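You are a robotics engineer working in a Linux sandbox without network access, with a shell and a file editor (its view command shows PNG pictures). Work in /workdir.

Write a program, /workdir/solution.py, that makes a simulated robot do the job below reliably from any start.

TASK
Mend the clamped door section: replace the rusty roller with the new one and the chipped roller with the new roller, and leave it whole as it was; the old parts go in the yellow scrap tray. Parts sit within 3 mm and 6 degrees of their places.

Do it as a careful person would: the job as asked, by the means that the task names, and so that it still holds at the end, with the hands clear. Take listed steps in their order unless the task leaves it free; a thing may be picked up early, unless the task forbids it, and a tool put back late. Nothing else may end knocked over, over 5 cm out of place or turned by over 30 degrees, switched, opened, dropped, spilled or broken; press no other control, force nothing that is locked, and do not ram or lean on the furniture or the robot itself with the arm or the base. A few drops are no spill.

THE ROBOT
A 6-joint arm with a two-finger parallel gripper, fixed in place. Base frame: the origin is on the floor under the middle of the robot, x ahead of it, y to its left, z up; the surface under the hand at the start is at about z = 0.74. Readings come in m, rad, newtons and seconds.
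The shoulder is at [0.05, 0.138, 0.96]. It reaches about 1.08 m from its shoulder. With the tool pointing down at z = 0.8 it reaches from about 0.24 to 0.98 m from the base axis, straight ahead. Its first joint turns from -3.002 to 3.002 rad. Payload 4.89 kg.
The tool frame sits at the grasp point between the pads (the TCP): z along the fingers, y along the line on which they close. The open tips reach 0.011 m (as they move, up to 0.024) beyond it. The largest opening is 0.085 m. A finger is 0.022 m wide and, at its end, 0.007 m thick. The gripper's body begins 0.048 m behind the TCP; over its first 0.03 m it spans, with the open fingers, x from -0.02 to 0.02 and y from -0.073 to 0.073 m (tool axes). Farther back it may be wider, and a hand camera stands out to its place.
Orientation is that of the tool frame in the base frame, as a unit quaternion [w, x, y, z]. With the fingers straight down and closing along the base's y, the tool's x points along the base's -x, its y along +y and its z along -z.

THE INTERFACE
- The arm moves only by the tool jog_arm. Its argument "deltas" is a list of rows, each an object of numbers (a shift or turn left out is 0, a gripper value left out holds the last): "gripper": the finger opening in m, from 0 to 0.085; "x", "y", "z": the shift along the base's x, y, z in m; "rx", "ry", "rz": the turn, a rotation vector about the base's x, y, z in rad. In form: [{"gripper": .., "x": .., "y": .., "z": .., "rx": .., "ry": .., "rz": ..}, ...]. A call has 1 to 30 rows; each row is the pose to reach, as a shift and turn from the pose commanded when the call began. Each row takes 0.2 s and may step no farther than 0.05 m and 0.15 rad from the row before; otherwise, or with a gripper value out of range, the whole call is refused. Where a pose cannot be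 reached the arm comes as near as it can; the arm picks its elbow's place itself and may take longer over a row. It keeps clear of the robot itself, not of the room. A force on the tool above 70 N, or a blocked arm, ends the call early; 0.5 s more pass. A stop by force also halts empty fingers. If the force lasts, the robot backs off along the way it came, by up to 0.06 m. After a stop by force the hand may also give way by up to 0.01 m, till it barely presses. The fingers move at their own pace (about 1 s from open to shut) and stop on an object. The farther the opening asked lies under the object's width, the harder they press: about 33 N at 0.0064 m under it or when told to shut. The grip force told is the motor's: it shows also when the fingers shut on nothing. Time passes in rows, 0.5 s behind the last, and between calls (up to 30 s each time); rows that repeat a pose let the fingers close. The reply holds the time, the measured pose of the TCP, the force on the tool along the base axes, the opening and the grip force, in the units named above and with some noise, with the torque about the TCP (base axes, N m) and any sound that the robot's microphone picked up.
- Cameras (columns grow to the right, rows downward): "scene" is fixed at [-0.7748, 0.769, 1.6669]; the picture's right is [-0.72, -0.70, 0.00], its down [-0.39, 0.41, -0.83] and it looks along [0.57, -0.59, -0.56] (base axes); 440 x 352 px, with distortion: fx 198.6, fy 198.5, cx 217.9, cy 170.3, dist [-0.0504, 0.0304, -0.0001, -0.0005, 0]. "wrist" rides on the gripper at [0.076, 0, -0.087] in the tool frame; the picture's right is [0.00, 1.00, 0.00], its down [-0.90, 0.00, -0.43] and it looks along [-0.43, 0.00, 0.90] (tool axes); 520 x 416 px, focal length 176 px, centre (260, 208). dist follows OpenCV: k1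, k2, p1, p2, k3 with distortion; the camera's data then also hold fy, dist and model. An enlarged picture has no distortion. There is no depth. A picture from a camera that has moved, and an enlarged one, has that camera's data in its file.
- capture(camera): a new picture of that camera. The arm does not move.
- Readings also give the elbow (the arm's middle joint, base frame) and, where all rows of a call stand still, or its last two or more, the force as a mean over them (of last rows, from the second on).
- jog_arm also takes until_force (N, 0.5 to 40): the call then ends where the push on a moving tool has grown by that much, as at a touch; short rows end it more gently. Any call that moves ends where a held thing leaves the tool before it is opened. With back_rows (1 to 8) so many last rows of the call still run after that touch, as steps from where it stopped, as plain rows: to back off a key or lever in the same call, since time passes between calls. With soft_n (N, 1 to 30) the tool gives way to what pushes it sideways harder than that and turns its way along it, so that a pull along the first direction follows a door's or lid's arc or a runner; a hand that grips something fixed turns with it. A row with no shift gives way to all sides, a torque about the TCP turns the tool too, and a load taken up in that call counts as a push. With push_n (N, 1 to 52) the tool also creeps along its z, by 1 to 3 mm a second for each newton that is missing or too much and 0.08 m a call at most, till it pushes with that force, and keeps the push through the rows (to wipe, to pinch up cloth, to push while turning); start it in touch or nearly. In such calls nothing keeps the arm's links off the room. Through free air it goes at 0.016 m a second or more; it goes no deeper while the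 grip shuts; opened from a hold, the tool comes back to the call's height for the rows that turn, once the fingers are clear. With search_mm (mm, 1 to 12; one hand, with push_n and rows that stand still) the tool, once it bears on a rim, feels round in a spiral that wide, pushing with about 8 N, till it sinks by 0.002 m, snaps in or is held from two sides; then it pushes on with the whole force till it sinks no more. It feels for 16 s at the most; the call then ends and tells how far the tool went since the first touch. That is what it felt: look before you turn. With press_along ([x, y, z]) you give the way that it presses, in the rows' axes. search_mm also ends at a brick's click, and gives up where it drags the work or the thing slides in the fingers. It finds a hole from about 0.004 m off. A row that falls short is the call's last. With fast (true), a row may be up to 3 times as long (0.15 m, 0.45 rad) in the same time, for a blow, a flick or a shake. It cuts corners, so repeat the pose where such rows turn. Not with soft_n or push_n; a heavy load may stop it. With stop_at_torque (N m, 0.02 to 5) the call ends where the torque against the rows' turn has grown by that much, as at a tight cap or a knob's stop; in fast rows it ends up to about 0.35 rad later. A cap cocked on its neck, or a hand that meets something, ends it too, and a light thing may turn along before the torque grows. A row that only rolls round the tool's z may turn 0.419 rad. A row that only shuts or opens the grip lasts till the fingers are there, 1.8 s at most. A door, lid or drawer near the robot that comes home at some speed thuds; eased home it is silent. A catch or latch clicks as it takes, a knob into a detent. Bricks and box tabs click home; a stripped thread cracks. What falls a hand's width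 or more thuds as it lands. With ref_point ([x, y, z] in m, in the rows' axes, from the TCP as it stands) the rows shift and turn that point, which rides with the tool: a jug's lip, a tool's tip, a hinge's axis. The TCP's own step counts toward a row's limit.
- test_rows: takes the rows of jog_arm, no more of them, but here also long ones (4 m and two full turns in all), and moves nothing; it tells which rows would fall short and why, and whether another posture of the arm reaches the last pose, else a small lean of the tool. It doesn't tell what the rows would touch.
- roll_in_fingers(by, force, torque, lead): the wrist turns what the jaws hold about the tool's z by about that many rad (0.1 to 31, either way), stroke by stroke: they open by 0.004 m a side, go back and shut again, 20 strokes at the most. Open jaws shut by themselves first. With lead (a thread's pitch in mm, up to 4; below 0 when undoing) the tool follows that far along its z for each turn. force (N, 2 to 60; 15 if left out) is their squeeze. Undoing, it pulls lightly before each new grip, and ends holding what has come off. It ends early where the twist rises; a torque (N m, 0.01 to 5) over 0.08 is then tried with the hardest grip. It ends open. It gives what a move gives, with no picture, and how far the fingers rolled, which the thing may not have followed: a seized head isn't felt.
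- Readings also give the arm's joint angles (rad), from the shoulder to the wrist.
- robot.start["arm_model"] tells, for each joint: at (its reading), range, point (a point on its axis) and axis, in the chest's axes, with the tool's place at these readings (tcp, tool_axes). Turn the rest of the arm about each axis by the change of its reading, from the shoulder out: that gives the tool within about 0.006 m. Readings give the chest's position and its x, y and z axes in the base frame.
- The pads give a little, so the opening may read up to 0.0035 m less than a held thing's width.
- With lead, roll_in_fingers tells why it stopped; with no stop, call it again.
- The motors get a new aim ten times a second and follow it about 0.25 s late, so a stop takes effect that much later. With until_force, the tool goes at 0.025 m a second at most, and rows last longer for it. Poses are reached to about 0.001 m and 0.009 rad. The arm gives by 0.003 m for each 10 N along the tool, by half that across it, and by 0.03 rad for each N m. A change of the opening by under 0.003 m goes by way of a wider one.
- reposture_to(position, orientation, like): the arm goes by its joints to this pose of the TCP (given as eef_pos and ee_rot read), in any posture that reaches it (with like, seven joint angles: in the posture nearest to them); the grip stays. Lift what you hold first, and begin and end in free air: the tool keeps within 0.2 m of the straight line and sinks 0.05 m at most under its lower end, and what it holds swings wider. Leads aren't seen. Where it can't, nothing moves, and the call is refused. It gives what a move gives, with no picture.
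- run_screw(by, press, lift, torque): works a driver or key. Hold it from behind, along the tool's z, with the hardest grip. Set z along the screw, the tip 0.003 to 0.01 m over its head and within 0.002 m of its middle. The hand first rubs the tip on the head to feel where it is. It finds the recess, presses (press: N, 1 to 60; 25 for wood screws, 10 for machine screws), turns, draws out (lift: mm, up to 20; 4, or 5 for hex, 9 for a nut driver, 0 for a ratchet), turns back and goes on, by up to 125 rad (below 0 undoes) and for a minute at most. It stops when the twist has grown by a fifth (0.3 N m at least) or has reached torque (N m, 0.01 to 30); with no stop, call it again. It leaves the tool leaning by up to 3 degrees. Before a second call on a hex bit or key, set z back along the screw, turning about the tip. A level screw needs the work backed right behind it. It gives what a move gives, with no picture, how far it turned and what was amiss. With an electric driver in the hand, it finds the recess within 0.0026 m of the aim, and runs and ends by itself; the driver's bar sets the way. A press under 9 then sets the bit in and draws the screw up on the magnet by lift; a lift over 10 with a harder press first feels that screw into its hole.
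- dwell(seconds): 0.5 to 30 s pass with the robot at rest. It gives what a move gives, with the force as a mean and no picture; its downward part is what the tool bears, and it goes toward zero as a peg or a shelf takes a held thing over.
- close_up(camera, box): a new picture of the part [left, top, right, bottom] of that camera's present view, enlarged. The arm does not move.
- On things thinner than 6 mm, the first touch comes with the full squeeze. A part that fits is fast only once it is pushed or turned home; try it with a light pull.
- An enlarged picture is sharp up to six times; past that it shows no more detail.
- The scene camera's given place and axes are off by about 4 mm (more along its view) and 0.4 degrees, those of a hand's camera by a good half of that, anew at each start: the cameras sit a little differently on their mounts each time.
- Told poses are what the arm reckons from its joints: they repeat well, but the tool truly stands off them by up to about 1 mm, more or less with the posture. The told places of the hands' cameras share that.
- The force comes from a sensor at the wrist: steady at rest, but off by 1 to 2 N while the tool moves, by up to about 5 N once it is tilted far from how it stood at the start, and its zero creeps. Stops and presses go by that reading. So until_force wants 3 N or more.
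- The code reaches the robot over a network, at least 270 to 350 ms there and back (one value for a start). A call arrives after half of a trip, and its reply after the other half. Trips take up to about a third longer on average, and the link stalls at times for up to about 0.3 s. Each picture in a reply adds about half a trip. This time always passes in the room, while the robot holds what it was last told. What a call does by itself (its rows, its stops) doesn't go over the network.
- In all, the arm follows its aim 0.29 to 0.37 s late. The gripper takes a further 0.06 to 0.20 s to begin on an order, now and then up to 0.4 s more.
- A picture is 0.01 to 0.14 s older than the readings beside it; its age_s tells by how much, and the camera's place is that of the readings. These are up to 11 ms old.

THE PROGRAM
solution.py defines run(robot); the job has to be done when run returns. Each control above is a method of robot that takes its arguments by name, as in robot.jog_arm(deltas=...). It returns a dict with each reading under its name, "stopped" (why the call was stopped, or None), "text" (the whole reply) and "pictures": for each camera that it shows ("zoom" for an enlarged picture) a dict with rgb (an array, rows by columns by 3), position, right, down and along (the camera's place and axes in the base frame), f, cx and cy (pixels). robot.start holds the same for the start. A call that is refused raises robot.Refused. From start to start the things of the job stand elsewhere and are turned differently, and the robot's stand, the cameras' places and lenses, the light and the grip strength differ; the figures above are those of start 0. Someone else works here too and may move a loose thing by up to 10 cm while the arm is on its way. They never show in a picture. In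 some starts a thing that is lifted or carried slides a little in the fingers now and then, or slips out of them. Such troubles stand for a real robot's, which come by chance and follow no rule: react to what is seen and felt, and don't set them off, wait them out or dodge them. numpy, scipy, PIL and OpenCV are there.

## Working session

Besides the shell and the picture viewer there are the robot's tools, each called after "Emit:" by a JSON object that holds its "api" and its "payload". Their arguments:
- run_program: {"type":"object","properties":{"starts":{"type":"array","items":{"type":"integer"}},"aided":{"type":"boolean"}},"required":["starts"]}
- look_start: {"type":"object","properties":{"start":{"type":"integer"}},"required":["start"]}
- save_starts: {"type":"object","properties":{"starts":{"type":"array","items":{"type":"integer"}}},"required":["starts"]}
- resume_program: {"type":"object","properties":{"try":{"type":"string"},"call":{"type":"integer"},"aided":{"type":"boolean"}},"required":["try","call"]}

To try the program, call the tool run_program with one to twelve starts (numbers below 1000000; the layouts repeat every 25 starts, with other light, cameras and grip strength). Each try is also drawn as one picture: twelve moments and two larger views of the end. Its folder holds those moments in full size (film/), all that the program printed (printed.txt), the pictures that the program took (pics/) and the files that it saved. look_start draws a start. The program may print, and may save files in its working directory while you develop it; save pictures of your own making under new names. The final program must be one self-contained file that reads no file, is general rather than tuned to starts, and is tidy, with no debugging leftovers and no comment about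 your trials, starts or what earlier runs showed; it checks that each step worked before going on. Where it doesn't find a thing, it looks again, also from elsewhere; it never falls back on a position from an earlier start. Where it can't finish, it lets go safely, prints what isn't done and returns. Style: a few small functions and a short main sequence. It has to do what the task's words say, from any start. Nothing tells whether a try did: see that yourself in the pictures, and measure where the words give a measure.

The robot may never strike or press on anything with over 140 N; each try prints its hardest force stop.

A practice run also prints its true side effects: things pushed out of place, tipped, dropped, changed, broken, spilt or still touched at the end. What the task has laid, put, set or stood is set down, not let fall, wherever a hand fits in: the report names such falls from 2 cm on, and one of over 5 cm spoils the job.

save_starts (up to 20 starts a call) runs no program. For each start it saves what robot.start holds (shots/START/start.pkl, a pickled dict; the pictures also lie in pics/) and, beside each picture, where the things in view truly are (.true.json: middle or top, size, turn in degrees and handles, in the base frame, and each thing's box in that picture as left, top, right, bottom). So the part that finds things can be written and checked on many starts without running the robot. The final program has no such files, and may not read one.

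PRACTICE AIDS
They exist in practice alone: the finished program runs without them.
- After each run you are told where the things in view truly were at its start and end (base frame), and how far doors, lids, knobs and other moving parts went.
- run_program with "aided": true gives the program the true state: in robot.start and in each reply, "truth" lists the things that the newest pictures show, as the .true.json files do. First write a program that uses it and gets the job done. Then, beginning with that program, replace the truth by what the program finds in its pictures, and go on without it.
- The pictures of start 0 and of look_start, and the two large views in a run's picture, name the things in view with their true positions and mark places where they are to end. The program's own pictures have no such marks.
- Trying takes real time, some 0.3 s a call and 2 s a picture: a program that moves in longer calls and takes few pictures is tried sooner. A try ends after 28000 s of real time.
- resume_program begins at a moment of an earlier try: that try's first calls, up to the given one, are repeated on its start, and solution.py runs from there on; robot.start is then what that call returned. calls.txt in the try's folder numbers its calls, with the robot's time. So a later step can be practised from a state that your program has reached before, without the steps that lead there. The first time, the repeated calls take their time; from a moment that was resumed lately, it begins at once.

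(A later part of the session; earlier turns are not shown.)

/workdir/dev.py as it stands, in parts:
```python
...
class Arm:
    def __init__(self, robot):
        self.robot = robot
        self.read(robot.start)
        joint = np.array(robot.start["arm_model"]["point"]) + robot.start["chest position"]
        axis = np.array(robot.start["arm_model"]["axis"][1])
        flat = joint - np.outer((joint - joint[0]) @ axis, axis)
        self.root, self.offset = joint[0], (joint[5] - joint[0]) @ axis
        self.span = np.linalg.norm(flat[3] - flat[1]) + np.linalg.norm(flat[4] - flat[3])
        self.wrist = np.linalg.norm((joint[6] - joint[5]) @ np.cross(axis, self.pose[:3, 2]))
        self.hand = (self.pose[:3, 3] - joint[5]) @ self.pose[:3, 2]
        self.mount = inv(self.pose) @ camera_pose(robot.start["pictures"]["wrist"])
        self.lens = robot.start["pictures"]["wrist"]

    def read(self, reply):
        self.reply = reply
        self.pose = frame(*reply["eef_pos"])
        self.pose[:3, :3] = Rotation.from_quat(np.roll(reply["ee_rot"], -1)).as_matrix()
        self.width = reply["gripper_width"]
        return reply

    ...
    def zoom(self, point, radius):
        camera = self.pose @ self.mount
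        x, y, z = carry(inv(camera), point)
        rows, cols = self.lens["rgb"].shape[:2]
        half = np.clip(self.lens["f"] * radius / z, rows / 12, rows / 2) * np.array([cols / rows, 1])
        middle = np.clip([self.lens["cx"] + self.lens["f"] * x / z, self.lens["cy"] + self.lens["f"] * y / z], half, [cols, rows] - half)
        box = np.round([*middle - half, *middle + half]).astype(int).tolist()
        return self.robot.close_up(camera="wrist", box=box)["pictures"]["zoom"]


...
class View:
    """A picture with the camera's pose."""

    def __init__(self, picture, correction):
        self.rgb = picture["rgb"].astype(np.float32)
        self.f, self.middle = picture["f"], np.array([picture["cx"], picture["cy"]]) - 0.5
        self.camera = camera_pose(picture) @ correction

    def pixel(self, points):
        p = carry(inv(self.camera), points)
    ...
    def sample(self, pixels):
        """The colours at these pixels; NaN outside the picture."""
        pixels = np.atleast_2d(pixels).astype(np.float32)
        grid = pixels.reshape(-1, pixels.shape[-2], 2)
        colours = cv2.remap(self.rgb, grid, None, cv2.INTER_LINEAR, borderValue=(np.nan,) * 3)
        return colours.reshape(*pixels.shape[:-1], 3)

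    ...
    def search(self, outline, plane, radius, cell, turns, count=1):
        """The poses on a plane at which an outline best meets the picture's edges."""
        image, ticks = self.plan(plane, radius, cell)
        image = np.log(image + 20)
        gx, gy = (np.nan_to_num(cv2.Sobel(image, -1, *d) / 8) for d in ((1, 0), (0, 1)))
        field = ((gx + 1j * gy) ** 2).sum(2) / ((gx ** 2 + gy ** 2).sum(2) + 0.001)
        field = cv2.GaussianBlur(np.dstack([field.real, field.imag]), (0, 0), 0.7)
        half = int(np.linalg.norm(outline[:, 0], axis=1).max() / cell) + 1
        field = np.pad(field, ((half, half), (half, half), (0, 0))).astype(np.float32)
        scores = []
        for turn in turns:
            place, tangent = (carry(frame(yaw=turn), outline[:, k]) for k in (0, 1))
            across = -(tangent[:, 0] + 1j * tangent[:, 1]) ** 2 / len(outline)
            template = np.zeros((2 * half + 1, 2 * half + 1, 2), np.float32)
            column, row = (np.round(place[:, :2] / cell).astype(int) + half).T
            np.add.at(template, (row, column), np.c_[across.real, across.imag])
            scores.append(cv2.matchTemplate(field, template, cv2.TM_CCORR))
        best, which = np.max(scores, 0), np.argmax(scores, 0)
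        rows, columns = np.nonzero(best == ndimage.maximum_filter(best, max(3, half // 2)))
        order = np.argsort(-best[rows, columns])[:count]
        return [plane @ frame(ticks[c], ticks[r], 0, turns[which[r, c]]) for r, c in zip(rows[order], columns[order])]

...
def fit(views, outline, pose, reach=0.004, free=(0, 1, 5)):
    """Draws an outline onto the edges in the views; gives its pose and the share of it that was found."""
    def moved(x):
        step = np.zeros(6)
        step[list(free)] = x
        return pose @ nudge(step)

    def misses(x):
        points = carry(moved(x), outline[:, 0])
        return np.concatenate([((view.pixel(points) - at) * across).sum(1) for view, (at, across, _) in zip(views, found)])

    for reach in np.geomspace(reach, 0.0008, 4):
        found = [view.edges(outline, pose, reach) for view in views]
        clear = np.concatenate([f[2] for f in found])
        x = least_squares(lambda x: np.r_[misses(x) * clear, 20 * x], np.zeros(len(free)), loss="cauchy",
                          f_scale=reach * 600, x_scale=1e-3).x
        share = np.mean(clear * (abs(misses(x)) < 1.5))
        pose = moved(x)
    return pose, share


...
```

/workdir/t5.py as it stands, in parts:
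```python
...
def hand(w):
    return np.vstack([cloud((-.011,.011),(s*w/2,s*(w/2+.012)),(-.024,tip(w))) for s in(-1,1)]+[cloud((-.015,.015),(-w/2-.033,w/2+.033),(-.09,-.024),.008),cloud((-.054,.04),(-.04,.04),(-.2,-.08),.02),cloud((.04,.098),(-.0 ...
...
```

View /workdir/v/m.png

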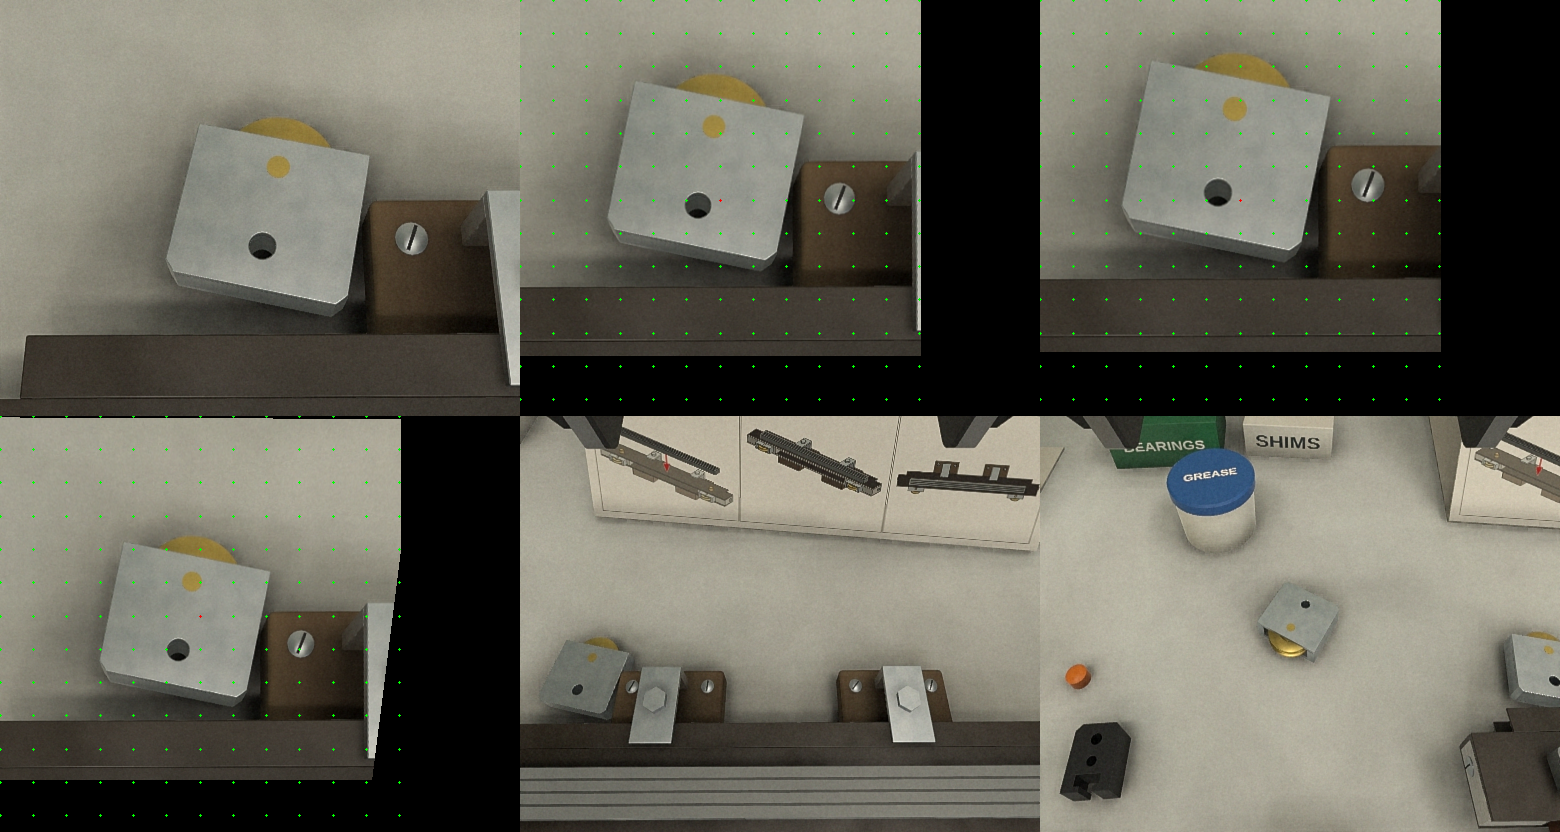

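```bash
cd /workdir; cp base.py base0.py; cp vis.py vis0.py; cp dev.py dev0.py
cat > base.py <<'EOF'
"""Mends the clamped door section: both worn rollers out, two new ones in."""
from collections import namedtuple
from itertools import product

import cv2
import numpy as np
from scipy import ndimage
from scipy.optimize import least_squares
from scipy.spatial.transform import Rotation

inv = np.linalg.inv


class Miss(Exception):
    """A step did not work out."""


# ---------------------------------------------------------------- geometry

def frame(x=0.0, y=0.0, z=0.0, yaw=0.0, pitch=0.0, roll=0.0):
    """A pose as a 4 x 4 matrix."""
    T = np.eye(4)
    T[:3, :3] = Rotation.from_euler("ZYX", [yaw, pitch, roll]).as_matrix()
    T[:3, 3] = x, y, z
    return T


def nudge(step):
    """A pose from a shift and a rotation vector."""
    T = frame(*step[:3])
    T[:3, :3] = Rotation.from_rotvec(step[3:6]).as_matrix()
    return T


def carry(T, points):
    return np.asarray(points, float) @ T[:3, :3].T + T[:3, 3]


def rotvec(T):
    return Rotation.from_matrix(T[:3, :3]).as_rotvec()


def heading(T):
    return np.arctan2(T[1, 0], T[0, 0])


def apart(A, B):
    return np.linalg.norm(A[:3, 3] - B[:3, 3])


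def level(T, z, yaw=None):
    """The level pose at height z over T."""
    return frame(T[0, 3], T[1, 3], z, heading(T) if yaw is None else yaw)


def camera_pose(picture):
    T = frame(*picture["position"])
    T[:3, :3] = np.transpose([picture["right"], picture["down"], picture["along"]])
    return T


def line(a, b, z=0.0, gap=0.003):
    """Points along an edge, each as place and tangent."""
    a, b = np.array([*a, z]), np.array([*b, z])
    length = np.linalg.norm(b - a)
    count = max(2, round(length / gap))
    return np.array([[a + (b - a) * (k + 0.5) / count, (b - a) / length] for k in range(count)])


def box(width, depth, z=0.0, gap=0.003, corner=0.002):
    x, y, c = width / 2, depth / 2, corner
    return np.vstack([line((c - x, s * y), (x - c, s * y), z, gap) for s in (-1, 1)]
                     + [line((s * x, c - y), (s * x, y - c), z, gap) for s in (-1, 1)])


def ring(x, y, radius, z=0.0, count=24):
    turns = np.linspace(0, 2 * np.pi, count, endpoint=False)
    return np.array([[(x + radius * np.cos(t), y + radius * np.sin(t), z), (-np.sin(t), np.cos(t), 0)] for t in turns])


def cloud(x, y, z, gap=0.004):
    """Points that fill a box given by its three ranges."""
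    return np.array(list(product(*(np.linspace(a, b, int(abs(b - a) / gap) + 2) for a, b in (x, y, z)))))


# Fingers down and closing along a thing's x, the camera on its -y side.
DOWN = frame(yaw=np.pi / 2, pitch=np.pi)
BENCH = 0.74


# ---------------------------------------------------------------- arm

class Arm:
    def __init__(self, robot):
        self.robot = robot
        self.read(robot.start)
        joint = np.array(robot.start["arm_model"]["point"]) + robot.start["chest position"]
        axis = np.array(robot.start["arm_model"]["axis"][1])
        flat = joint - np.outer((joint - joint[0]) @ axis, axis)
        self.root, self.offset = joint[0], (joint[5] - joint[0]) @ axis
        self.span = np.linalg.norm(flat[3] - flat[1]) + np.linalg.norm(flat[4] - flat[3])
        self.wrist = np.linalg.norm((joint[6] - joint[5]) @ np.cross(axis, self.pose[:3, 2]))
        self.hand = (self.pose[:3, 3] - joint[5]) @ self.pose[:3, 2]
        self.lens = robot.start["pictures"]["wrist"]
        self.mount = inv(self.pose) @ camera_pose(self.lens)
        self.correction = np.eye(4)

    def read(self, reply):
        self.reply = reply
        self.pose = frame(*reply["eef_pos"])
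        self.pose[:3, :3] = Rotation.from_quat(np.roll(reply["ee_rot"], -1)).as_matrix()
        self.width = reply["gripper_width"]
        return reply

    def posture(self, T):
        """How far the arm is stretched (1 is straight) and the last joint's angle at a tool pose."""
        w = T[:3, 3] - self.hand * T[:3, 2] - self.root
        swing = np.arctan2(w[1], w[0]) - np.arcsin(min(1, self.offset / np.hypot(w[0], w[1])))
        axis = np.array([-np.sin(swing), np.cos(swing), 0])
        out = np.cross(T[:3, 2], axis)
        out /= np.linalg.norm(out)
        stretch = np.linalg.norm(w - self.offset * axis - self.wrist * out) / self.span
        return stretch, np.arctan2(out @ T[:3, 1], -out @ T[:3, 0])

    def reaches(self, *poses):
        return all(0.3 < stretch < 0.988 and abs(roll) < 2.98 for stretch, roll in map(self.posture, poses))

    def move(self, goal, step=0.04, gripper=None, **options):
        """Goes straight to a pose, rolling the hand the way round that the last joint allows.

        Tells whether it was stopped."""
        start = self.pose
        roll = self.posture(goal)[1] - self.posture(start)[1]
        shift = goal[:3, 3] - start[:3, 3]
        swing = rotvec(goal @ frame(yaw=-roll) @ inv(start))
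        count = int(max(np.linalg.norm(shift) / step, (abs(roll) + np.linalg.norm(swing)) / 0.13)) + 1
        path = [nudge([0, 0, 0, *swing * s]) @ start @ frame(yaw=roll * s) for s in np.arange(1, count + 1) / count]
        for k, T in enumerate(path):
            T[:3, 3] = start[:3, 3] + shift * (k + 1) / count
        path.append(path[-1])
        for k in range(0, len(path), 22):
            rows = [dict(zip(("x", "y", "z", "rx", "ry", "rz"),
                             map(float, [*(T - start)[:3, 3], *rotvec(T @ inv(start))]))) for T in path[k:k + 22]]
            if gripper is not None:
                rows[0]["gripper"] = gripper
            if self.read(self.robot.jog_arm(deltas=rows, **options))["stopped"]:
                return self.reply["stopped"]
            start = path[k:k + 22][-1]

    def go(self, goal, gripper=None):
        if self.move(goal, gripper=gripper):
            raise Miss(self.reply["stopped"])

    def settle(self, goal, gripper=None):
        """Goes to a pose and takes out what is left of the way."""
        for _ in range(3):
            self.go(goal, gripper)
            if apart(self.pose, goal) < 0.00025:
                break

    def feel(self, goal, force, step=0.002):
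        """Creeps toward a pose; tells whether something stopped the hand."""
        return self.move(goal, step, until_force=force)

    def grip(self, opening):
        self.read(self.robot.jog_arm(deltas=[{"gripper": opening}, {}, {}]))

    def rise(self, z):
        """Goes up to at least that height."""
        if self.pose[2, 3] < z - 0.002:
            self.go(frame(z=z - self.pose[2, 3]) @ self.pose)

    def hover(self, place, height):
        """Points the hand at a place from that far off, leaning back as far as its reach asks for."""
        for lean in np.arange(0, 1.0, 0.1):
            T = place @ frame(roll=lean) @ frame(z=height) @ DOWN
            if self.reaches(T):
                return self.go(T)

    def zoom(self, place, radius):
        """An enlarged picture of what lies round a place."""
        x, y, z = carry(inv(self.pose @ self.mount), place[:3, 3])
        rows, columns = self.lens["rgb"].shape[:2]
        half = np.clip(self.lens["f"] * radius / z, rows / 12, rows / 2) * np.array([columns / rows, 1])
        middle = np.array([self.lens["cx"], self.lens["cy"]]) + self.lens["f"] * np.array([x, y]) / z
        middle = np.clip(middle, half, [columns, rows] - half)
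        window = np.round([*middle - half, *middle + half]).astype(int).tolist()
        return View(self.robot.close_up(camera="wrist", box=window)["pictures"]["zoom"], self.correction)

EOF
cat > vis.py <<'EOF'

# ---------------------------------------------------------------- pictures

class View:
    """A picture with the camera's pose."""

    def __init__(self, picture, correction):
        self.picture, self.rgb = picture, picture["rgb"].astype(np.float32)
        self.f, self.middle = picture["f"], np.array([picture["cx"], picture["cy"]]) - 0.5
        self.camera = camera_pose(picture) @ correction

    def pixel(self, points):
        p = carry(inv(self.camera), points)
        return self.middle + self.f * p[..., :2] / np.maximum(p[..., 2:], 1e-3)

    def sample(self, pixels):
        """The colours at these pixels; NaN outside the picture."""
        grid = pixels.astype(np.float32).reshape(-1, pixels.shape[-2], 2)
        colours = cv2.remap(self.rgb, grid, None, cv2.INTER_LINEAR, borderValue=(np.nan,) * 3)
        return colours.reshape(*pixels.shape[:-1], 3)

    def tint(self, pose, x, y, radius):
        """The usual colour on a circle of a thing's top face."""
        colours = self.sample(self.pixel(carry(pose, ring(x, y, radius)[:, 0])))
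        colours = colours[~np.isnan(colours[:, 0])]
        return np.median(colours, 0) + 5 if len(colours) else np.full(3, np.nan)

    def plan(self, plane, radius, cell):
        """The picture down to the fingertips as seen from straight above on a plane, rows along its y."""
        ticks = np.arange(-round(radius / cell), round(radius / cell) + 1) * cell
        x, y = np.meshgrid(ticks, ticks)
        pixels = self.pixel(carry(plane, np.dstack([x, y, 0 * x])))
        pixels[pixels[..., 1] > self.middle[1] + 0.11 * self.f] = -9
        return self.sample(pixels), ticks

    def search(self, outline, plane, radius, cell, turns, count=1):
        """The poses on a plane at which an outline best meets the picture's edges."""
        image, ticks = self.plan(plane, radius, cell)
        image = np.log(image + 20)
        gx, gy = (np.nan_to_num(cv2.Sobel(image, -1, *d) / 8) for d in ((1, 0), (0, 1)))
        field = ((gx + 1j * gy) ** 2).sum(2) / ((gx ** 2 + gy ** 2).sum(2) + 0.001)
        field = cv2.GaussianBlur(np.dstack([field.real, field.imag]), (0, 0), 0.7)
        half = int(np.linalg.norm(outline[:, 0], axis=1).max() / cell) + 1
        field = np.pad(field, ((half, half), (half, half), (0, 0))).astype(np.float32)
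        scores = []
        for turn in turns:
            place, tangent = (carry(frame(yaw=turn), outline[:, k]) for k in (0, 1))
            across = -(tangent[:, 0] + 1j * tangent[:, 1]) ** 2 / len(outline)
            template = np.zeros((2 * half + 1, 2 * half + 1, 2), np.float32)
            column, row = (np.round(place[:, :2] / cell).astype(int) + half).T
            np.add.at(template, (row, column), np.c_[across.real, across.imag])
            scores.append(cv2.matchTemplate(field, template, cv2.TM_CCORR))
        best, which = np.max(scores, 0), np.argmax(scores, 0)
        rows, columns = np.nonzero(best == ndimage.maximum_filter(best, max(3, half // 2)))
        order = np.argsort(-best[rows, columns])[:count]
        return [plane @ frame(ticks[c], ticks[r], 0, turns[which[r, c]]) for r, c in zip(rows[order], columns[order])]

    def edges(self, outline, pose, reach):
        """For each point of an outline: the nearest clear edge across it, the way across, how clear it is,
        and whether the picture shows it."""
        points = carry(pose, outline[:, 0])
        at = self.pixel(points)
        along = self.pixel(carry(pose, outline[:, 0] + 1e-4 * outline[:, 1])) - at
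        along /= np.linalg.norm(along, axis=1, keepdims=True)
        across = along[:, ::-1] * (1, -1)
        reach = max(1.5, reach * self.f / np.linalg.norm(points - self.camera[:3, 3], axis=1).min())
        steps = np.arange(-int(2 * reach) - 6, int(2 * reach) + 7) / 2
        lines = at[:, None] + steps[:, None] * across[:, None]
        profile = np.log(np.mean([self.sample(lines + k * along[:, None]) for k in (-1, 0, 1)], 0) + 20)
        slope = np.nan_to_num(np.linalg.norm(ndimage.gaussian_filter1d(profile, 1.6, 1, 1), axis=2)) * 2
        peak = (slope >= np.roll(slope, 1, 1)) & (slope > np.roll(slope, -1, 1)) & (abs(steps) <= reach)
        merit = peak * slope / (slope + 0.03) * np.exp(-(steps / reach) ** 2)
        k = np.clip(merit.argmax(1), 1, len(steps) - 2)
        a, b, c = (slope[np.arange(len(k)), k + d] for d in (-1, 0, 1))
        offset = steps[k] + np.clip((a - c) / (a - 2 * b + c - 1e-9), -1, 1) / 4
        clear = (merit.max(1) > 0) * b ** 2 / (b ** 2 + 0.015 ** 2)
        return at + offset[:, None] * across, across, clear, ~np.isnan(profile).any((1, 2))


def fit(views, outline, pose, reach=0.004, free=(0, 1, 5)):
    """Draws an outline onto the edges in the views; gives its pose and the share of it that was found."""
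    def moved(x):
        step = np.zeros(6)
        step[list(free)] = x
        return pose @ nudge(step)

    def misses(x):
        points = carry(moved(x), outline[:, 0])
        return ((np.vstack([view.pixel(points) for view in views]) - at) * across).sum(1)

    for reach in np.geomspace(reach, 0.0008, 4):
        at, across, clear, shown = map(np.concatenate, zip(*(view.edges(outline, pose, reach) for view in views)))
        x = least_squares(lambda x: np.r_[misses(x) * clear, 20 * x], np.zeros(len(free)), loss="cauchy",
                          f_scale=reach * 600, x_scale=1e-3).x
        share = np.sum(clear * shown * (abs(misses(x)) < 1.5)) / max(shown.sum(), 0.4 * len(outline))
        pose = moved(x)
    return pose, share

EOF
cat > log.py <<'EOF'


# ================= development harness =================
import time as _time, traceback as _tb, pickle as _pk
_LOG = open('log.txt', 'w'); _S = {'D': np.eye(4), 'n': 0, 'depth': 0, 'pics': []}
def _p(T):
    E = inv(_S['D']) @ T
    return '(%.4f %.4f %.4f y%.1f)' % (*E[:3, 3], np.degrees(heading(E)))
def _fmt(x):
    if isinstance(x, np.ndarray) and x.shape == (4, 4): return _p(x)
    if isinstance(x, np.ndarray): return np.array2string(x, precision=4, suppress_small=True) if x.size < 10 else '..'
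    if isinstance(x, float): return '%.4f' % x
    if hasattr(x, 'name'): return x.name
    if isinstance(x, (tuple, list)): return '[' + ' '.join(map(_fmt, x)) + ']' if len(x) < 7 else '[..]'
    return str(x) if isinstance(x, (str, int, bool, type(None), np.bool_)) else '.'
def note(*a):
    print('  ' * _S['depth'] + ' '.join(map(_fmt, a)), file=_LOG, flush=True)
class _Proxy:
    def __init__(s, r): s._r = r; s.start = r.start; s.Refused = r.Refused
    def __getattr__(s, name):
        def call(**k):
            r = getattr(s._r, name)(**k); _S['n'] += 1
            if name in ('close_up', 'capture'):
                pic = list(r['pictures'].values())[0]
                _S['pics'].append(dict(pic, n=_S['n'], eef=r.get('eef_pos'), rot=r.get('ee_rot'), truth=r.get('truth')))
                note(f"#{_S['n']} pic{len(_S['pics'])-1}", *[f"{t['name'][:7]}{_p(frame(*t.get('centre', t.get('top')), np.radians(t.get('yaw', 0))))}t{t.get('tilt')}" for t in r.get('truth') or []
                     if np.linalg.norm(np.array(t.get('centre', t.get('top'))) - _S['tcp']) < 0.13])
            elif 'eef_pos' in r:
                T = frame(*r['eef_pos']); T[:3, :3] = Rotation.from_quat(np.roll(r['ee_rot'], -1)).as_matrix(); _S['tcp'] = T[:3, 3]
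                F = _S['D'][:3, :3].T @ r['force']
                extra = {a: b for a, b in r.items() if a not in _S['keys'] and a not in ('stopped', 'text', 'pictures', 'truth')}
                snd = [l for l in r['text'].splitlines() if 'sound' in l.lower() or 'hear' in l.lower()]
                note(f"#{_S['n']} t{r['clock']:.0f}", name[:3], len(k.get('deltas', [])), *[f'{a}={b}' for a, b in k.items() if a != 'deltas'], T @ inv(DOWN), 'lean%.0f' % np.degrees(np.arccos(min(1, -T[2, 2]))),
                     'F(%.1f %.1f %.1f)' % tuple(F), 'w%.4f' % r['gripper_width'], r['stopped'] or '', *snd, str(extra) if extra else '')
            return r
        return call
def _wrap(f, name, quiet=False):
    def g(*a, **k):
        if not quiet: note('>', name, *[x for x in a if _fmt(x) != '.'])
        _S['depth'] += 1
        try: r = f(*a, **k)
        except Exception as e:
            _S['depth'] -= 1; note('!', name, repr(e)); raise
        _S['depth'] -= 1
        if name in ('find_door', 'measure_door'): _S['D'] = level(r, 0)
        if r is not None: note('<', name, r)
        return r
    return g
for _n in _TRACE: globals()[_n] = _wrap(globals()[_n], _n, _n in ('fit',))
_run = run
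def run(robot):
    _S['keys'] = set(robot.start); _S['tcp'] = np.array(robot.start['eef_pos'])
    if 'RESUME' in globals(): _S['D'] = RESUME
    try: _run(_Proxy(robot))
    except Exception: note(_tb.format_exc()); print('CRASH', _tb.format_exc()[-300:])
    _pk.dump({'pics': _S['pics'], 'D': _S['D']}, open('pics.pkl', 'wb'))
EOF
cat > mk.sh <<'EOF'
#!/bin/bash
cd /workdir
cat base.py vis.py job.py > dev.py
if [ "$1" = final ]; then cp dev.py solution.py; else cat dev.py trace.py log.py > solution.py; fi
python3 -c "import ast;ast.parse(open('solution.py').read())"; wc -l dev.py
EOF
chmod +x mk.sh; df -h /workdir | tail -1; du -sh runs; cat runs/011_start100/calls.txt | head
```

```text
/dev/vda        252G  1.7G   80G   2% /
251M	runs
1 3.4 s jog_arm
2 3.8 s capture
3 8.3 s jog_arm
4 8.7 s close_up
5 11.2 s jog_arm
6 11.6 s close_up
7 14.7 s jog_arm
8 15.0 s close_up
9 18.2 s jog_arm
10 18.5 s close_up
```

```bash
cd /workdir; cat > job.py <<'EOF'

# ---------------------------------------------------------------- the parts
# A thing's pose is that of the middle of its top face. The door's x runs along it, its y into the pockets.

def is_new_roller(view, pose):
    face, hole, axle = view.tint(pose, 0, 0, 0.02), view.tint(pose, 0, 0.0105, 0.0028), view.tint(pose, 0, -0.0135, 0.0015)
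    return hole.sum() < 0.62 * face.sum() and 1.5 < axle[0] / axle[2] * face[2] / face[0] < 3


def is_worn_roller(view, pose):
    face, hole = view.tint(pose, 0, 0, 0.02), view.tint(pose, 0, 0.0105, 0.0028)
    return hole.sum() < 0.8 * face.sum() and not is_new_roller(view, pose)


def is_yellow(view, pose, radius=0.05):
    red, green, blue = view.tint(pose, 0, 0, radius)
    return green > 1.8 * blue and red > 0.85 * green


def is_block(view, pose):
    face = view.tint(pose, 0, 0, 0.012)
    return face[0] > 1.2 * face[2] and all(view.tint(pose, x, 0, 0.0025).sum() < 0.7 * face.sum() for x in (-0.022, 0.022))


def is_anything(view, pose):
    return True


Part = namedtuple("Part", "name outline size cell turns test")
ROLLER_OUTLINE = np.vstack([box(0.052, 0.045, corner=0.003), ring(0, 0.0105, 0.0039, count=30), ring(0, -0.0135, 0.0035, count=16)])
NEW = Part("new roller", ROLLER_OUTLINE, (0.052, 0.045, 0.019), 0.0015, np.radians(range(0, 360, 6)), is_new_roller)
WORN = NEW._replace(name="worn roller", test=is_worn_roller)
TRAY = Part("scrap tray", box(0.13, 0.17, gap=0.005, corner=0.008), (0.13, 0.17, 0.03), 0.003, np.radians(range(-90, 90, 3)), is_yellow)
BLOCK = Part("rivet block", np.vstack([box(0.09, 0.044, gap=0.005, corner=0.004), ring(0.022, 0, 0.004), ring(-0.022, 0, 0.004)]),
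             (0.09, 0.044, 0.03), 0.0015, np.radians(range(-90, 90, 4)), is_block)
STRIP = Part("cover strip", np.vstack([box(0.38, 0.024, gap=0.004, corner=0.004)]
                                      + [line((x, -0.008), (x, 0.008), gap=0.001) for x in (-0.19, 0.19)]),
             (0.38, 0.024, 0.014), 0.003, np.radians(range(-90, 90)), is_anything)
RIVET = Part("rivet", ring(0, 0, 0.0055), (0.014, 0.014, 0.037), 0.0005, [0], is_anything)
DOOR = np.vstack([line((-0.23, -0.021), (0.23, -0.021), gap=0.006)] + [edge for s in (-1, 1) for edge in (
    line((s * 0.23, -0.021), (s * 0.23, 0.024), gap=0.002), line((s * 0.204, 0.024), (s * 0.23, 0.024)),
    line((s * 0.204, 0.024), (s * 0.204, 0.038), gap=0.002), line((s * 0.12, 0.038), (s * 0.204, 0.038)),
    line((s * 0.067, 0.027), (s * 0.067, 0.07), 0.005), line((s * 0.093, 0.027), (s * 0.093, 0.07), 0.005))])
DOOR_TOP = BENCH + 0.052
# The door with its clamps and their feet, as boxes.
DOOR_SOLIDS = np.array([[(-0.23, 0.23), (-0.021, 0.024), (-0.03, 0)], [(-0.204, 0.204), (-0.021, 0.038), (-0.03, 0)],
                        [(-0.19, 0.19), (-0.012, 0.012), (0, 0.014)]]
                       + [[(x - 0.013, x + 0.013), (0.027, 0.072), (-0.03, 0.013)] for x in (-0.08, 0.08)]
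                       + [[(x - 0.04, x + 0.04), (-0.025, 0.08), (-0.052, -0.027)] for x in (-0.08, 0.08)]
                       + [[(x - 0.026, x + 0.026), (-0.043, 0), (-0.024, -0.005)] for x in (-0.165, 0.165)])
HOLES = [frame(x) for x in (-0.022, 0.022)]


def fingertip(opening):
    """How far the fingers reach beyond the tool point."""
    return np.interp(opening, [0, 0.03, 0.052, 0.064, 0.085], [0.0244, 0.024, 0.0213, 0.019, 0.0115])


def hand(opening):
    """Points of the hand in the tool frame: fingers, linkage, body and camera."""
    y = opening / 2
    return np.vstack([cloud((-0.011, 0.011), (s * y, s * (y + 0.012)), (-0.024, fingertip(opening))) for s in (-1, 1)]
                     + [cloud((-0.015, 0.015), (-y - 0.033, y + 0.033), (-0.09, -0.024), 0.01),
                        cloud((-0.054, 0.04), (-0.04, 0.04), (-0.2, -0.08), 0.02),
                        cloud((0.04, 0.098), (-0.015, 0.015), (-0.115, -0.08), 0.015)])


def body(part):
    """A part as a box in its own frame."""
    x, y, z = part.size
    return np.array([(-x / 2, x / 2), (-y / 2, y / 2), (-z, 0)])


# ---------------------------------------------------------------- finding things

def find_door(arm):
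    """Sweeps the bench for the door section."""
    whole = np.vstack([DOOR, STRIP.outline + [(0, 0, 0.014), (0, 0, 0)]])
    ahead = np.arctan2(arm.pose[1, 3], arm.pose[0, 3]) - np.pi / 2
    for turn in (0, 0.6, 1.2, 0.3, -0.6, -1.2):
        front = frame(yaw=ahead + turn)
        arm.go(front @ frame(0, 0.5, BENCH + 0.41, roll=0.4) @ DOWN, gripper=0.085)
        plane = front @ frame(0, 0.7, DOOR_TOP)
        guess = arm.zoom(plane, 1).search(whole, plane, 0.65, 0.005, np.radians(range(-90, 90, 2)))[0]
        arm.hover(guess, 0.26)
        view = arm.zoom(guess, 0.22)
        door, share = fit([view], whole, view.search(whole, guess, 0.03, 0.002, np.radians(range(-6, 7)))[0])
        if share > 0.55:
            return door
    raise Miss("the door section was not found")


def spot(view, part, near, radius):
    """The poses of the parts of a kind that a picture shows round a place, nearest first."""
    found = [fit([view], part.outline, guess, 2 * part.cell)
             for guess in view.search(part.outline, near, radius, part.cell, part.turns, 4)]
    return sorted((pose for pose, share in found if share > 0.6 and part.test(view, pose)), key=lambda T: apart(T, near))


def locate(arm, door, part, near=None):
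    """Looks for a part where it should be, then all over the bench; gives its pose and a picture from above it."""
    def plane(T):
        return level(T, BENCH + part.size[2], heading(door))

    def close_look(place):
        arm.hover(plane(place), 0.18)
        view = arm.zoom(place, radius)
        return view, spot(view, part, plane(place), 0.05)

    radius = max(0.13, 0.55 * part.size[0])
    arm.rise(DOOR_TOP + 0.1)
    if near is not None:
        view, poses = close_look(near)
        if poses:
            return poses[0], view
    tiles = [door @ frame(x, y) for x in (-0.33, 0, 0.33) for y in (0.12, -0.18)]
    more = [door @ frame(x, y) for x in (-0.5, -0.17, 0.17, 0.5) for y in (0.2, -0.05)]
    start = arm.pose if near is None else near
    for places in (tiles, more):
        for place in sorted(places, key=lambda T: apart(T, start)):
            arm.hover(plane(place), 0.28)
            for guess in spot(arm.zoom(place, 0.18), part, plane(place), 0.22):
                view, poses = close_look(guess)
                if poses:
                    return poses[0], view
    raise Miss(f"no {part.name} was found")


def calibrate(arm, block):
    """Finds how the camera sits on its mount from three views of the rivet block; gives the block's pose."""
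    holes = np.array([T[:3, 3] for T in HOLES])
    pictures, seen = [], []
    for turn, height in ((0, 0.1), (1.5, 0.1), (-1.5, 0.06)):
        arm.hover(block @ frame(yaw=turn), height)
        view = arm.zoom(block, 0.05)
        pose = view.search(BLOCK.outline, block, 0.03, 0.001, np.radians([-4, 0, 4]))[0]
        pose, share = fit([view], BLOCK.outline, pose, 0.003, (0, 1, 2, 5))
        pictures.append(view.picture)
        seen.append(view.pixel(carry(pose, holes)))

    def misses(x):
        points = carry(block @ frame(x[6], x[7], 0, x[8]), holes)
        pixels = [View(picture, nudge(x)).pixel(points) for picture in pictures]
        return np.r_[np.ravel(pixels) - np.ravel(seen), x[:3] / 0.005, x[3:6] / 0.008]

    result = least_squares(misses, np.zeros(9), x_scale=1e-3)
    note('cal', result.x, abs(result.fun).max())
    if abs(result.fun).max() > 3:
        raise Miss("the views of the rivet block disagree")
    arm.correction = nudge(result.x)
    return block @ frame(*result.x[6:8], 0, result.x[8])


def end_views(arm, pose):
    """Close pictures of both ends of the strip or door."""
    arm.rise(DOOR_TOP + 0.1)
    views = []
    for end in sorted((pose @ frame(x) for x in (-0.18, 0.18)), key=lambda T: apart(T, arm.pose)):
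        arm.hover(end, 0.1)
        views.append(arm.zoom(end, 0.06))
    return views


def measure_door(arm, guess):
    views = end_views(arm, guess)
    door, share = fit(views, DOOR, guess, 0.008)
    fit(views, STRIP.outline, door @ frame(z=0.014), 0.002)
    return door


# ---------------------------------------------------------------- room for the hand

def elbow_room(view, door, middle, radius, own=()):
    """From a picture, a function that tells how far some points stay from all that stands round a place.

    The door is known; anything else but bare bench is taken for a steep hill."""
    cell = 0.003
    plane = level(middle, BENCH, heading(door))
    image, ticks = view.plan(plane, radius, cell)
    image = cv2.GaussianBlur(np.log(image + 20), (0, 0), 0.6)
    plain = np.hypot(*(np.linalg.norm(d, axis=2) for d in np.gradient(image, axis=(0, 1)))) < 0.05
    known = np.zeros(plain.shape, np.uint8)
    eye = carry(inv(plane), view.camera[:3, 3])
    for pose, solid in [(door, solid) for solid in DOOR_SOLIDS] + list(own):
        rays = carry(inv(plane) @ pose, list(product(*solid))) - eye
        shade = eye[:2] - rays[:, :2] * eye[2] / rays[:, 2:]
        cv2.fillConvexPoly(known, cv2.convexHull(np.round((shade - ticks[0]) / cell).astype(np.int32)), 1)
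    known = ndimage.binary_dilation(known, iterations=4)
    labels, _ = ndimage.label(ndimage.binary_opening(plain, iterations=2) | known)
    central = labels[np.hypot(*np.meshgrid(ticks, ticks)) < radius / 2]
    bare = labels == np.bincount(central[central > 0], minlength=1).argmax()
    beside = cell * (ndimage.distance_transform_edt(bare) - ndimage.distance_transform_edt(~bare))
    cv2.imwrite(f'room{_S["n"]}.png', np.hstack([np.nan_to_num(np.exp(image) - 20)[::-1, :, ::-1], np.dstack([bare * 255, plain * 128, known * 255])[::-1]]))

    def clearance(points):
        x, y, z = carry(inv(plane), points).T
        side = ndimage.map_coordinates(beside, (np.array([y, x]) - ticks[0]) / cell, order=1, mode="nearest")
        local = carry(inv(door), points)[:, None]
        gaps = np.maximum(DOOR_SOLIDS[..., 0] - local, local - DOOR_SOLIDS[..., 1]).max(2)
        return min(gaps.min(), np.maximum(side, side + (z - 0.02) / 3).min())
    return clearance


def roomiest(arm, clearance, options, enough):
    """Of (tool pose, points that ride with it, cost) the pose in reach that has most room for its cost."""
    scores = [(min(clearance(carry(T, points)), enough) - cost, k) for k, (T, points, cost) in enumerate(options)
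              if arm.reaches(T, frame(z=0.09) @ T)]
    if not scores:
        raise Miss("out of reach")
    note('room', max(scores)[0], options[max(scores)[1]][2], len(scores))
    return options[max(scores)[1]][0]


def free_place(arm, door, part, grip, wish, turns):
    """A tool pose that sets a part down on bare bench before the door, near the wished place."""
    middle = level(door @ frame(wish[0] / 2, -0.18), BENCH + part.size[2])
    arm.rise(DOOR_TOP + 0.1)
    arm.hover(middle, 0.28)
    clearance = elbow_room(arm.zoom(middle, 0.3), door, middle, 0.36)
    points = np.vstack([hand(0.07), carry(inv(grip), cloud(*body(part), 0.01))])
    options = [(level(door @ frame(x, y, 0, turn), middle[2, 3]) @ grip, points, 0.05 * np.hypot(x - wish[0], y - wish[1]) + 0.005 * abs(turn))
               for x in np.arange(-0.24, 0.25, 0.03) for y in np.arange(-0.29, -0.08, 0.02) for turn in turns]
    return roomiest(arm, clearance, options, 0.035)


# ---------------------------------------------------------------- handling

def travel(arm, goal, height, gripper=None):
    """Goes up, over at that height, and down to a pose."""
    arm.rise(height)
    arm.go(frame(z=max(0, height - goal[2, 3])) @ goal, gripper)
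    arm.settle(goal)


def take(arm, part, pose, grip, width, opening):
    """Grips a part after a last look; gives its pose in the tool frame."""
    travel(arm, frame(z=0.035) @ pose @ grip, DOOR_TOP + 0.06, opening)
    if part is not STRIP:
        pose, share = fit([arm.zoom(pose, 0.7 * part.size[0])], part.outline, pose, 0.003, (0, 1, 5)[:2 + (len(part.turns) > 1)])
        if share < 0.5:
            raise Miss(f"the {part.name} is not where it was")
        arm.settle(frame(z=0.035) @ pose @ grip)
    if arm.feel(pose @ grip, 6, 0.003):
        raise Miss(f"the fingers met something on their way to the {part.name}")
    arm.settle(pose @ grip)
    arm.grip(0)
    if abs(arm.width - width) > 0.005:
        raise Miss(f"the {part.name} is not in the fingers")
    arm.zoom(pose, min(0.04, part.size[0] * 1.5))
    return inv(arm.pose) @ pose


def set_down(arm, goal, opening):
    """Lowers what is held till it bears on something, and lets go."""
    travel(arm, frame(z=0.01) @ goal, DOOR_TOP + 0.055)
    arm.zoom(arm.pose @ frame(z=0.02), 0.04)
    arm.feel(frame(z=-0.008) @ goal, 3, 0.001)
    arm.grip(opening)
    arm.rise(DOOR_TOP + 0.06)


STRIP_GRIP = frame(z=0.012, yaw=np.pi / 2) @ DOWN
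RIVET_GRIP = frame(z=0.0155) @ DOWN
ROLLER_GRIP = frame(0, -0.0235, 0.0045) @ DOWN


def park_strip(arm, door):
    goal = free_place(arm, door, STRIP, STRIP_GRIP, (0, -0.26), [0])
    hold = take(arm, STRIP, door @ frame(z=0.014), STRIP_GRIP, 0.024, 0.045)
    arm.move(frame(z=0.02) @ arm.pose, 0.003)
    set_down(arm, goal, 0.045)
    return goal @ hold


def refit_strip(arm, door, parked):
    pose, view = locate(arm, door, STRIP, parked)
    pose, share = fit(end_views(arm, pose), STRIP.outline, pose, 0.003)
    hold = take(arm, STRIP, pose, STRIP_GRIP, 0.024, 0.045)
    goal = door @ frame(z=0.014) @ inv(hold)
    travel(arm, frame(z=0.016) @ goal, DOOR_TOP + 0.055)
    arm.zoom(arm.pose @ frame(z=0.02), 0.04)
    arm.feel(frame(z=-0.008) @ goal, 20, 0.001)
    note('strip off by', (arm.pose - goal)[:3, 3])
    arm.grip(0.045)
    views = end_views(arm, door @ frame(z=0.014))
    fit(views, STRIP.outline, door @ frame(z=0.014), 0.003)
    fit(views, STRIP.outline, door @ frame(z=0.014), 0.003, (0, 1, 2, 4, 5))


def move_rivet(arm, pose, hole, force):
    hold = take(arm, RIVET, pose, RIVET_GRIP, 0.014, 0.035)
    was = arm.pose @ hold
    arm.move(frame(z=0.03) @ arm.pose, 0.004)
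    goal = hole @ inv(hold)
    travel(arm, frame(z=0.03) @ goal, DOOR_TOP + 0.075)
    arm.zoom(arm.pose @ frame(z=0.035), 0.03)
    arm.feel(frame(z=-0.008) @ goal, force, 0.002)
    note('rivet off by', (arm.pose - goal)[:3, 3])
    if arm.pose[2, 3] > goal[2, 3] + 0.002:
        raise Miss("the rivet did not go in")
    arm.grip(0.035)
    return was


def scrap_roller(arm, door, pocket):
    tray, view = locate(arm, door, TRAY)
    clearance = elbow_room(view, door, tray, 0.12)
    points = np.vstack([hand(0.064), carry(inv(ROLLER_GRIP), cloud(*body(WORN), 0.01))])
    options = [(tray @ frame(0, y + 0.006, -0.007 + 0.012 * lean, roll=lean) @ ROLLER_GRIP, points, 0.02 * lean - 0.03 * y)
               for y in (-0.037, 0.037) for lean in np.arange(0, 0.7, 0.05)]
    goal = roomiest(arm, clearance, options, 0.01)
    travel(arm, frame(z=0.035) @ pocket @ ROLLER_GRIP, DOOR_TOP + 0.06, 0.07)
    arm.zoom(pocket, 0.05)
    if arm.feel(pocket @ ROLLER_GRIP, 6, 0.003):
        raise Miss("the fingers met something")
    arm.settle(pocket @ ROLLER_GRIP)
    arm.grip(0)
    if arm.feel(pocket @ frame(y=-0.045) @ inv(pocket) @ arm.pose, 15, 0.003):
        raise Miss("the roller is stuck")
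    arm.zoom(arm.pose @ frame(z=0.02), 0.04)
    set_down(arm, goal, 0.064)


def stage_roller(arm, door, pocket):
    pose, view = locate(arm, door, NEW)
    clearance = elbow_room(view, door, pose, 0.16, [(pose, body(NEW) + [(0, 0), (-0.01, 0), (0, 0)])])
    points = hand(0.066)
    options = [(pose @ frame(0, y, -0.015 + 0.011 * abs(lean), turn, roll=lean) @ frame(z=fingertip(0.066)) @ DOWN, points, 0.005 * abs(lean) + cost)
               for y, turns, cost in [(y, (0, np.pi), 0.08 * abs(y)) for y in (-0.026, -0.02, -0.01, 0, 0.01, 0.02)] + [(-0.005, (-np.pi / 2, np.pi / 2), 0.003)]
               for turn in turns for lean in np.arange(-0.6, 0.61, 0.15)]
    grip = inv(pose) @ roomiest(arm, clearance, options, 0.012)
    goal = free_place(arm, door, NEW, grip, (carry(inv(door), pocket[:3, 3])[0], -0.12), (0, -0.8, 0.8, -1.6, 1.6))
    arm.hover(level(pose, pose[2, 3], heading(door)), 0.18)
    arm.go(frame(z=0.16) @ pose @ grip, 0.066)
    hold = take(arm, NEW, pose, grip, 0.053, 0.066)
    set_down(arm, goal, 0.066)
    return goal @ hold


def insert_roller(arm, door, pose, pocket):
    hold = take(arm, NEW, pose, ROLLER_GRIP, 0.052, 0.066)
    mouth = pocket @ frame(y=-0.04) @ inv(hold)
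    travel(arm, mouth, pocket[2, 3] + 0.01)
    arm.zoom(arm.pose @ hold, 0.04)
    goal = pocket @ inv(hold)
    arm.feel(pocket @ frame(y=0.004) @ inv(hold), 6, 0.002)
    note('roller off by', carry(inv(pocket), (arm.pose @ hold)[:3, 3]))
    if apart(arm.pose, goal) > 0.003:
        raise Miss("the roller did not go in")
    arm.grip(0.066)


def run(robot):
    arm = Arm(robot)
    door = find_door(arm)
    block = calibrate(arm, locate(arm, door, BLOCK, door @ frame(-0.325, -0.06))[0])
    door = measure_door(arm, door)
    parked = park_strip(arm, door)
    stand = block @ HOLES[1] @ frame(z=0.011)
    for x in (-0.165, 0.165):
        seat = move_rivet(arm, door @ frame(x, 0, 0.011), stand, 5)
        pocket = seat @ frame(0, -0.0105, -0.016)
        scrap_roller(arm, door, pocket)
        insert_roller(arm, door, stage_roller(arm, door, pocket), pocket)
        move_rivet(arm, stand, seat, 20)
    refit_strip(arm, door, parked)
    arm.rise(1.0)
EOF
cat > trace.py <<'EOF'
_TRACE = 'fit find_door locate calibrate measure_door free_place take set_down park_strip refit_strip move_rivet scrap_roller stage_roller insert_roller'.split()
EOF
./mk.sh
```

```text
654 dev.py
```

Emit:
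{"api": "run_program", "payload": {"starts": [113], "aided": true}}

```text
start 113: the program ran to its end; ended at 115 s after 62 calls; force stops 0; side effects: wr rivet is still touched; picture: runs/012_start113/film.png
truly, at the start (base frame, m): new roller middle [0.438, 0.792, 0.749], turned -75.0 degrees; new roller middle [0.379, 0.466, 0.749], turned -32.0 degrees; cover strip middle [0.605, 0.435, 0.799], turned -45.0 degrees; rusty roller middle [0.48, 0.544, 0.777], turned -45.0 degrees; chipped roller middle [0.714, 0.311, 0.777], turned -45.0 degrees; yellow scrap tray top [0.881, 0.251, 0.744], turned -43.0 degrees; chipped roller wheel middle [0.704, 0.301, 0.777], turned to 0.0 degrees (shut 0.0, open 360.0)
truly, at the end (base frame, m): new roller middle [0.438, 0.792, 0.749], turned -75.0 degrees; new roller middle [0.379, 0.466, 0.749], turned -32.0 degrees; push rivet middle [0.339, 0.616, 0.788], turned -44.0 degrees; cover strip middle [0.442, 0.272, 0.747], turned -45.0 degrees; rusty roller middle [0.48, 0.545, 0.777], turned -45.0 degrees; rusty roller wheel middle [0.471, 0.535, 0.777], turned to -0.0 degrees (shut 0.0, open 360.0); new roller wheel middle [0.372, 0.455, 0.749], turned to 0.0 degrees (shut 0.0, open 360.0); end block middle [0.29, 0.779, 0.752], turned -42.0 degrees; spacer ring middle [0.243, 0.815, 0.744], turned -45.0 degrees; axle cap middle [0.308, 0.845, 0.747], turned -45.0 degrees; side plate middle [0.156, 0.8, 0.751], turned -45.0 degrees; plate rest middle [0.156, 0.8, 0.745], turned -45.0 degrees; knurled nut middle [0.273, 0.892, 0.746], turned -45.0 degrees; grooved wheel middle [0.204, 0.868, 0.746], turned -45.0 degrees; grease tub middle [0.481, 0.891, 0.775], turned -33.0 degrees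; sweeper brush middle [0.219, 0.941, 0.751], turned -49.0 degrees
truly, parts that move: chipped roller wheel turns from 0 (shut) to 360 (open) degrees: 0 at the start, 0 to 0 on the way, 0 at the end; rusty roller wheel turns from 0 (shut) to 360 (open) degrees: 0 at the start, 0 to 0 on the way, -0 at the end; new roller wheel turns from 0 (shut) to 360 (open) degrees: 0 at the start, 0 to 0 on the way, 0 at the end; new roller wheel turns from 0 (shut) to 360 (open) degrees: 0 at the start, 0 to 0 on the way, 0 at the end; new roller wheel turns from 0 (shut) to 360 (open) degrees: 0 at the start, 0 to 0 on the way, 0 at the end
[ WARN:0@27.668] global loadsave.cpp:1063 imwrite_ Unsupported depth image for selected encoder is fallbacked to CV_8U.
CRASH py", line 648, in run
    seat = move_rivet(arm, door @ frame(x, 0, 0.011), stand, 5)
  File "solution.py", line 696, in g
    try: r = f(*a, **k)
             ~^^^^^^^^^
  File "solution.py", line 587, in move_rivet
    raise Miss("the rivet did not go in")
<run_path>.Miss: the rivet did not go in
```

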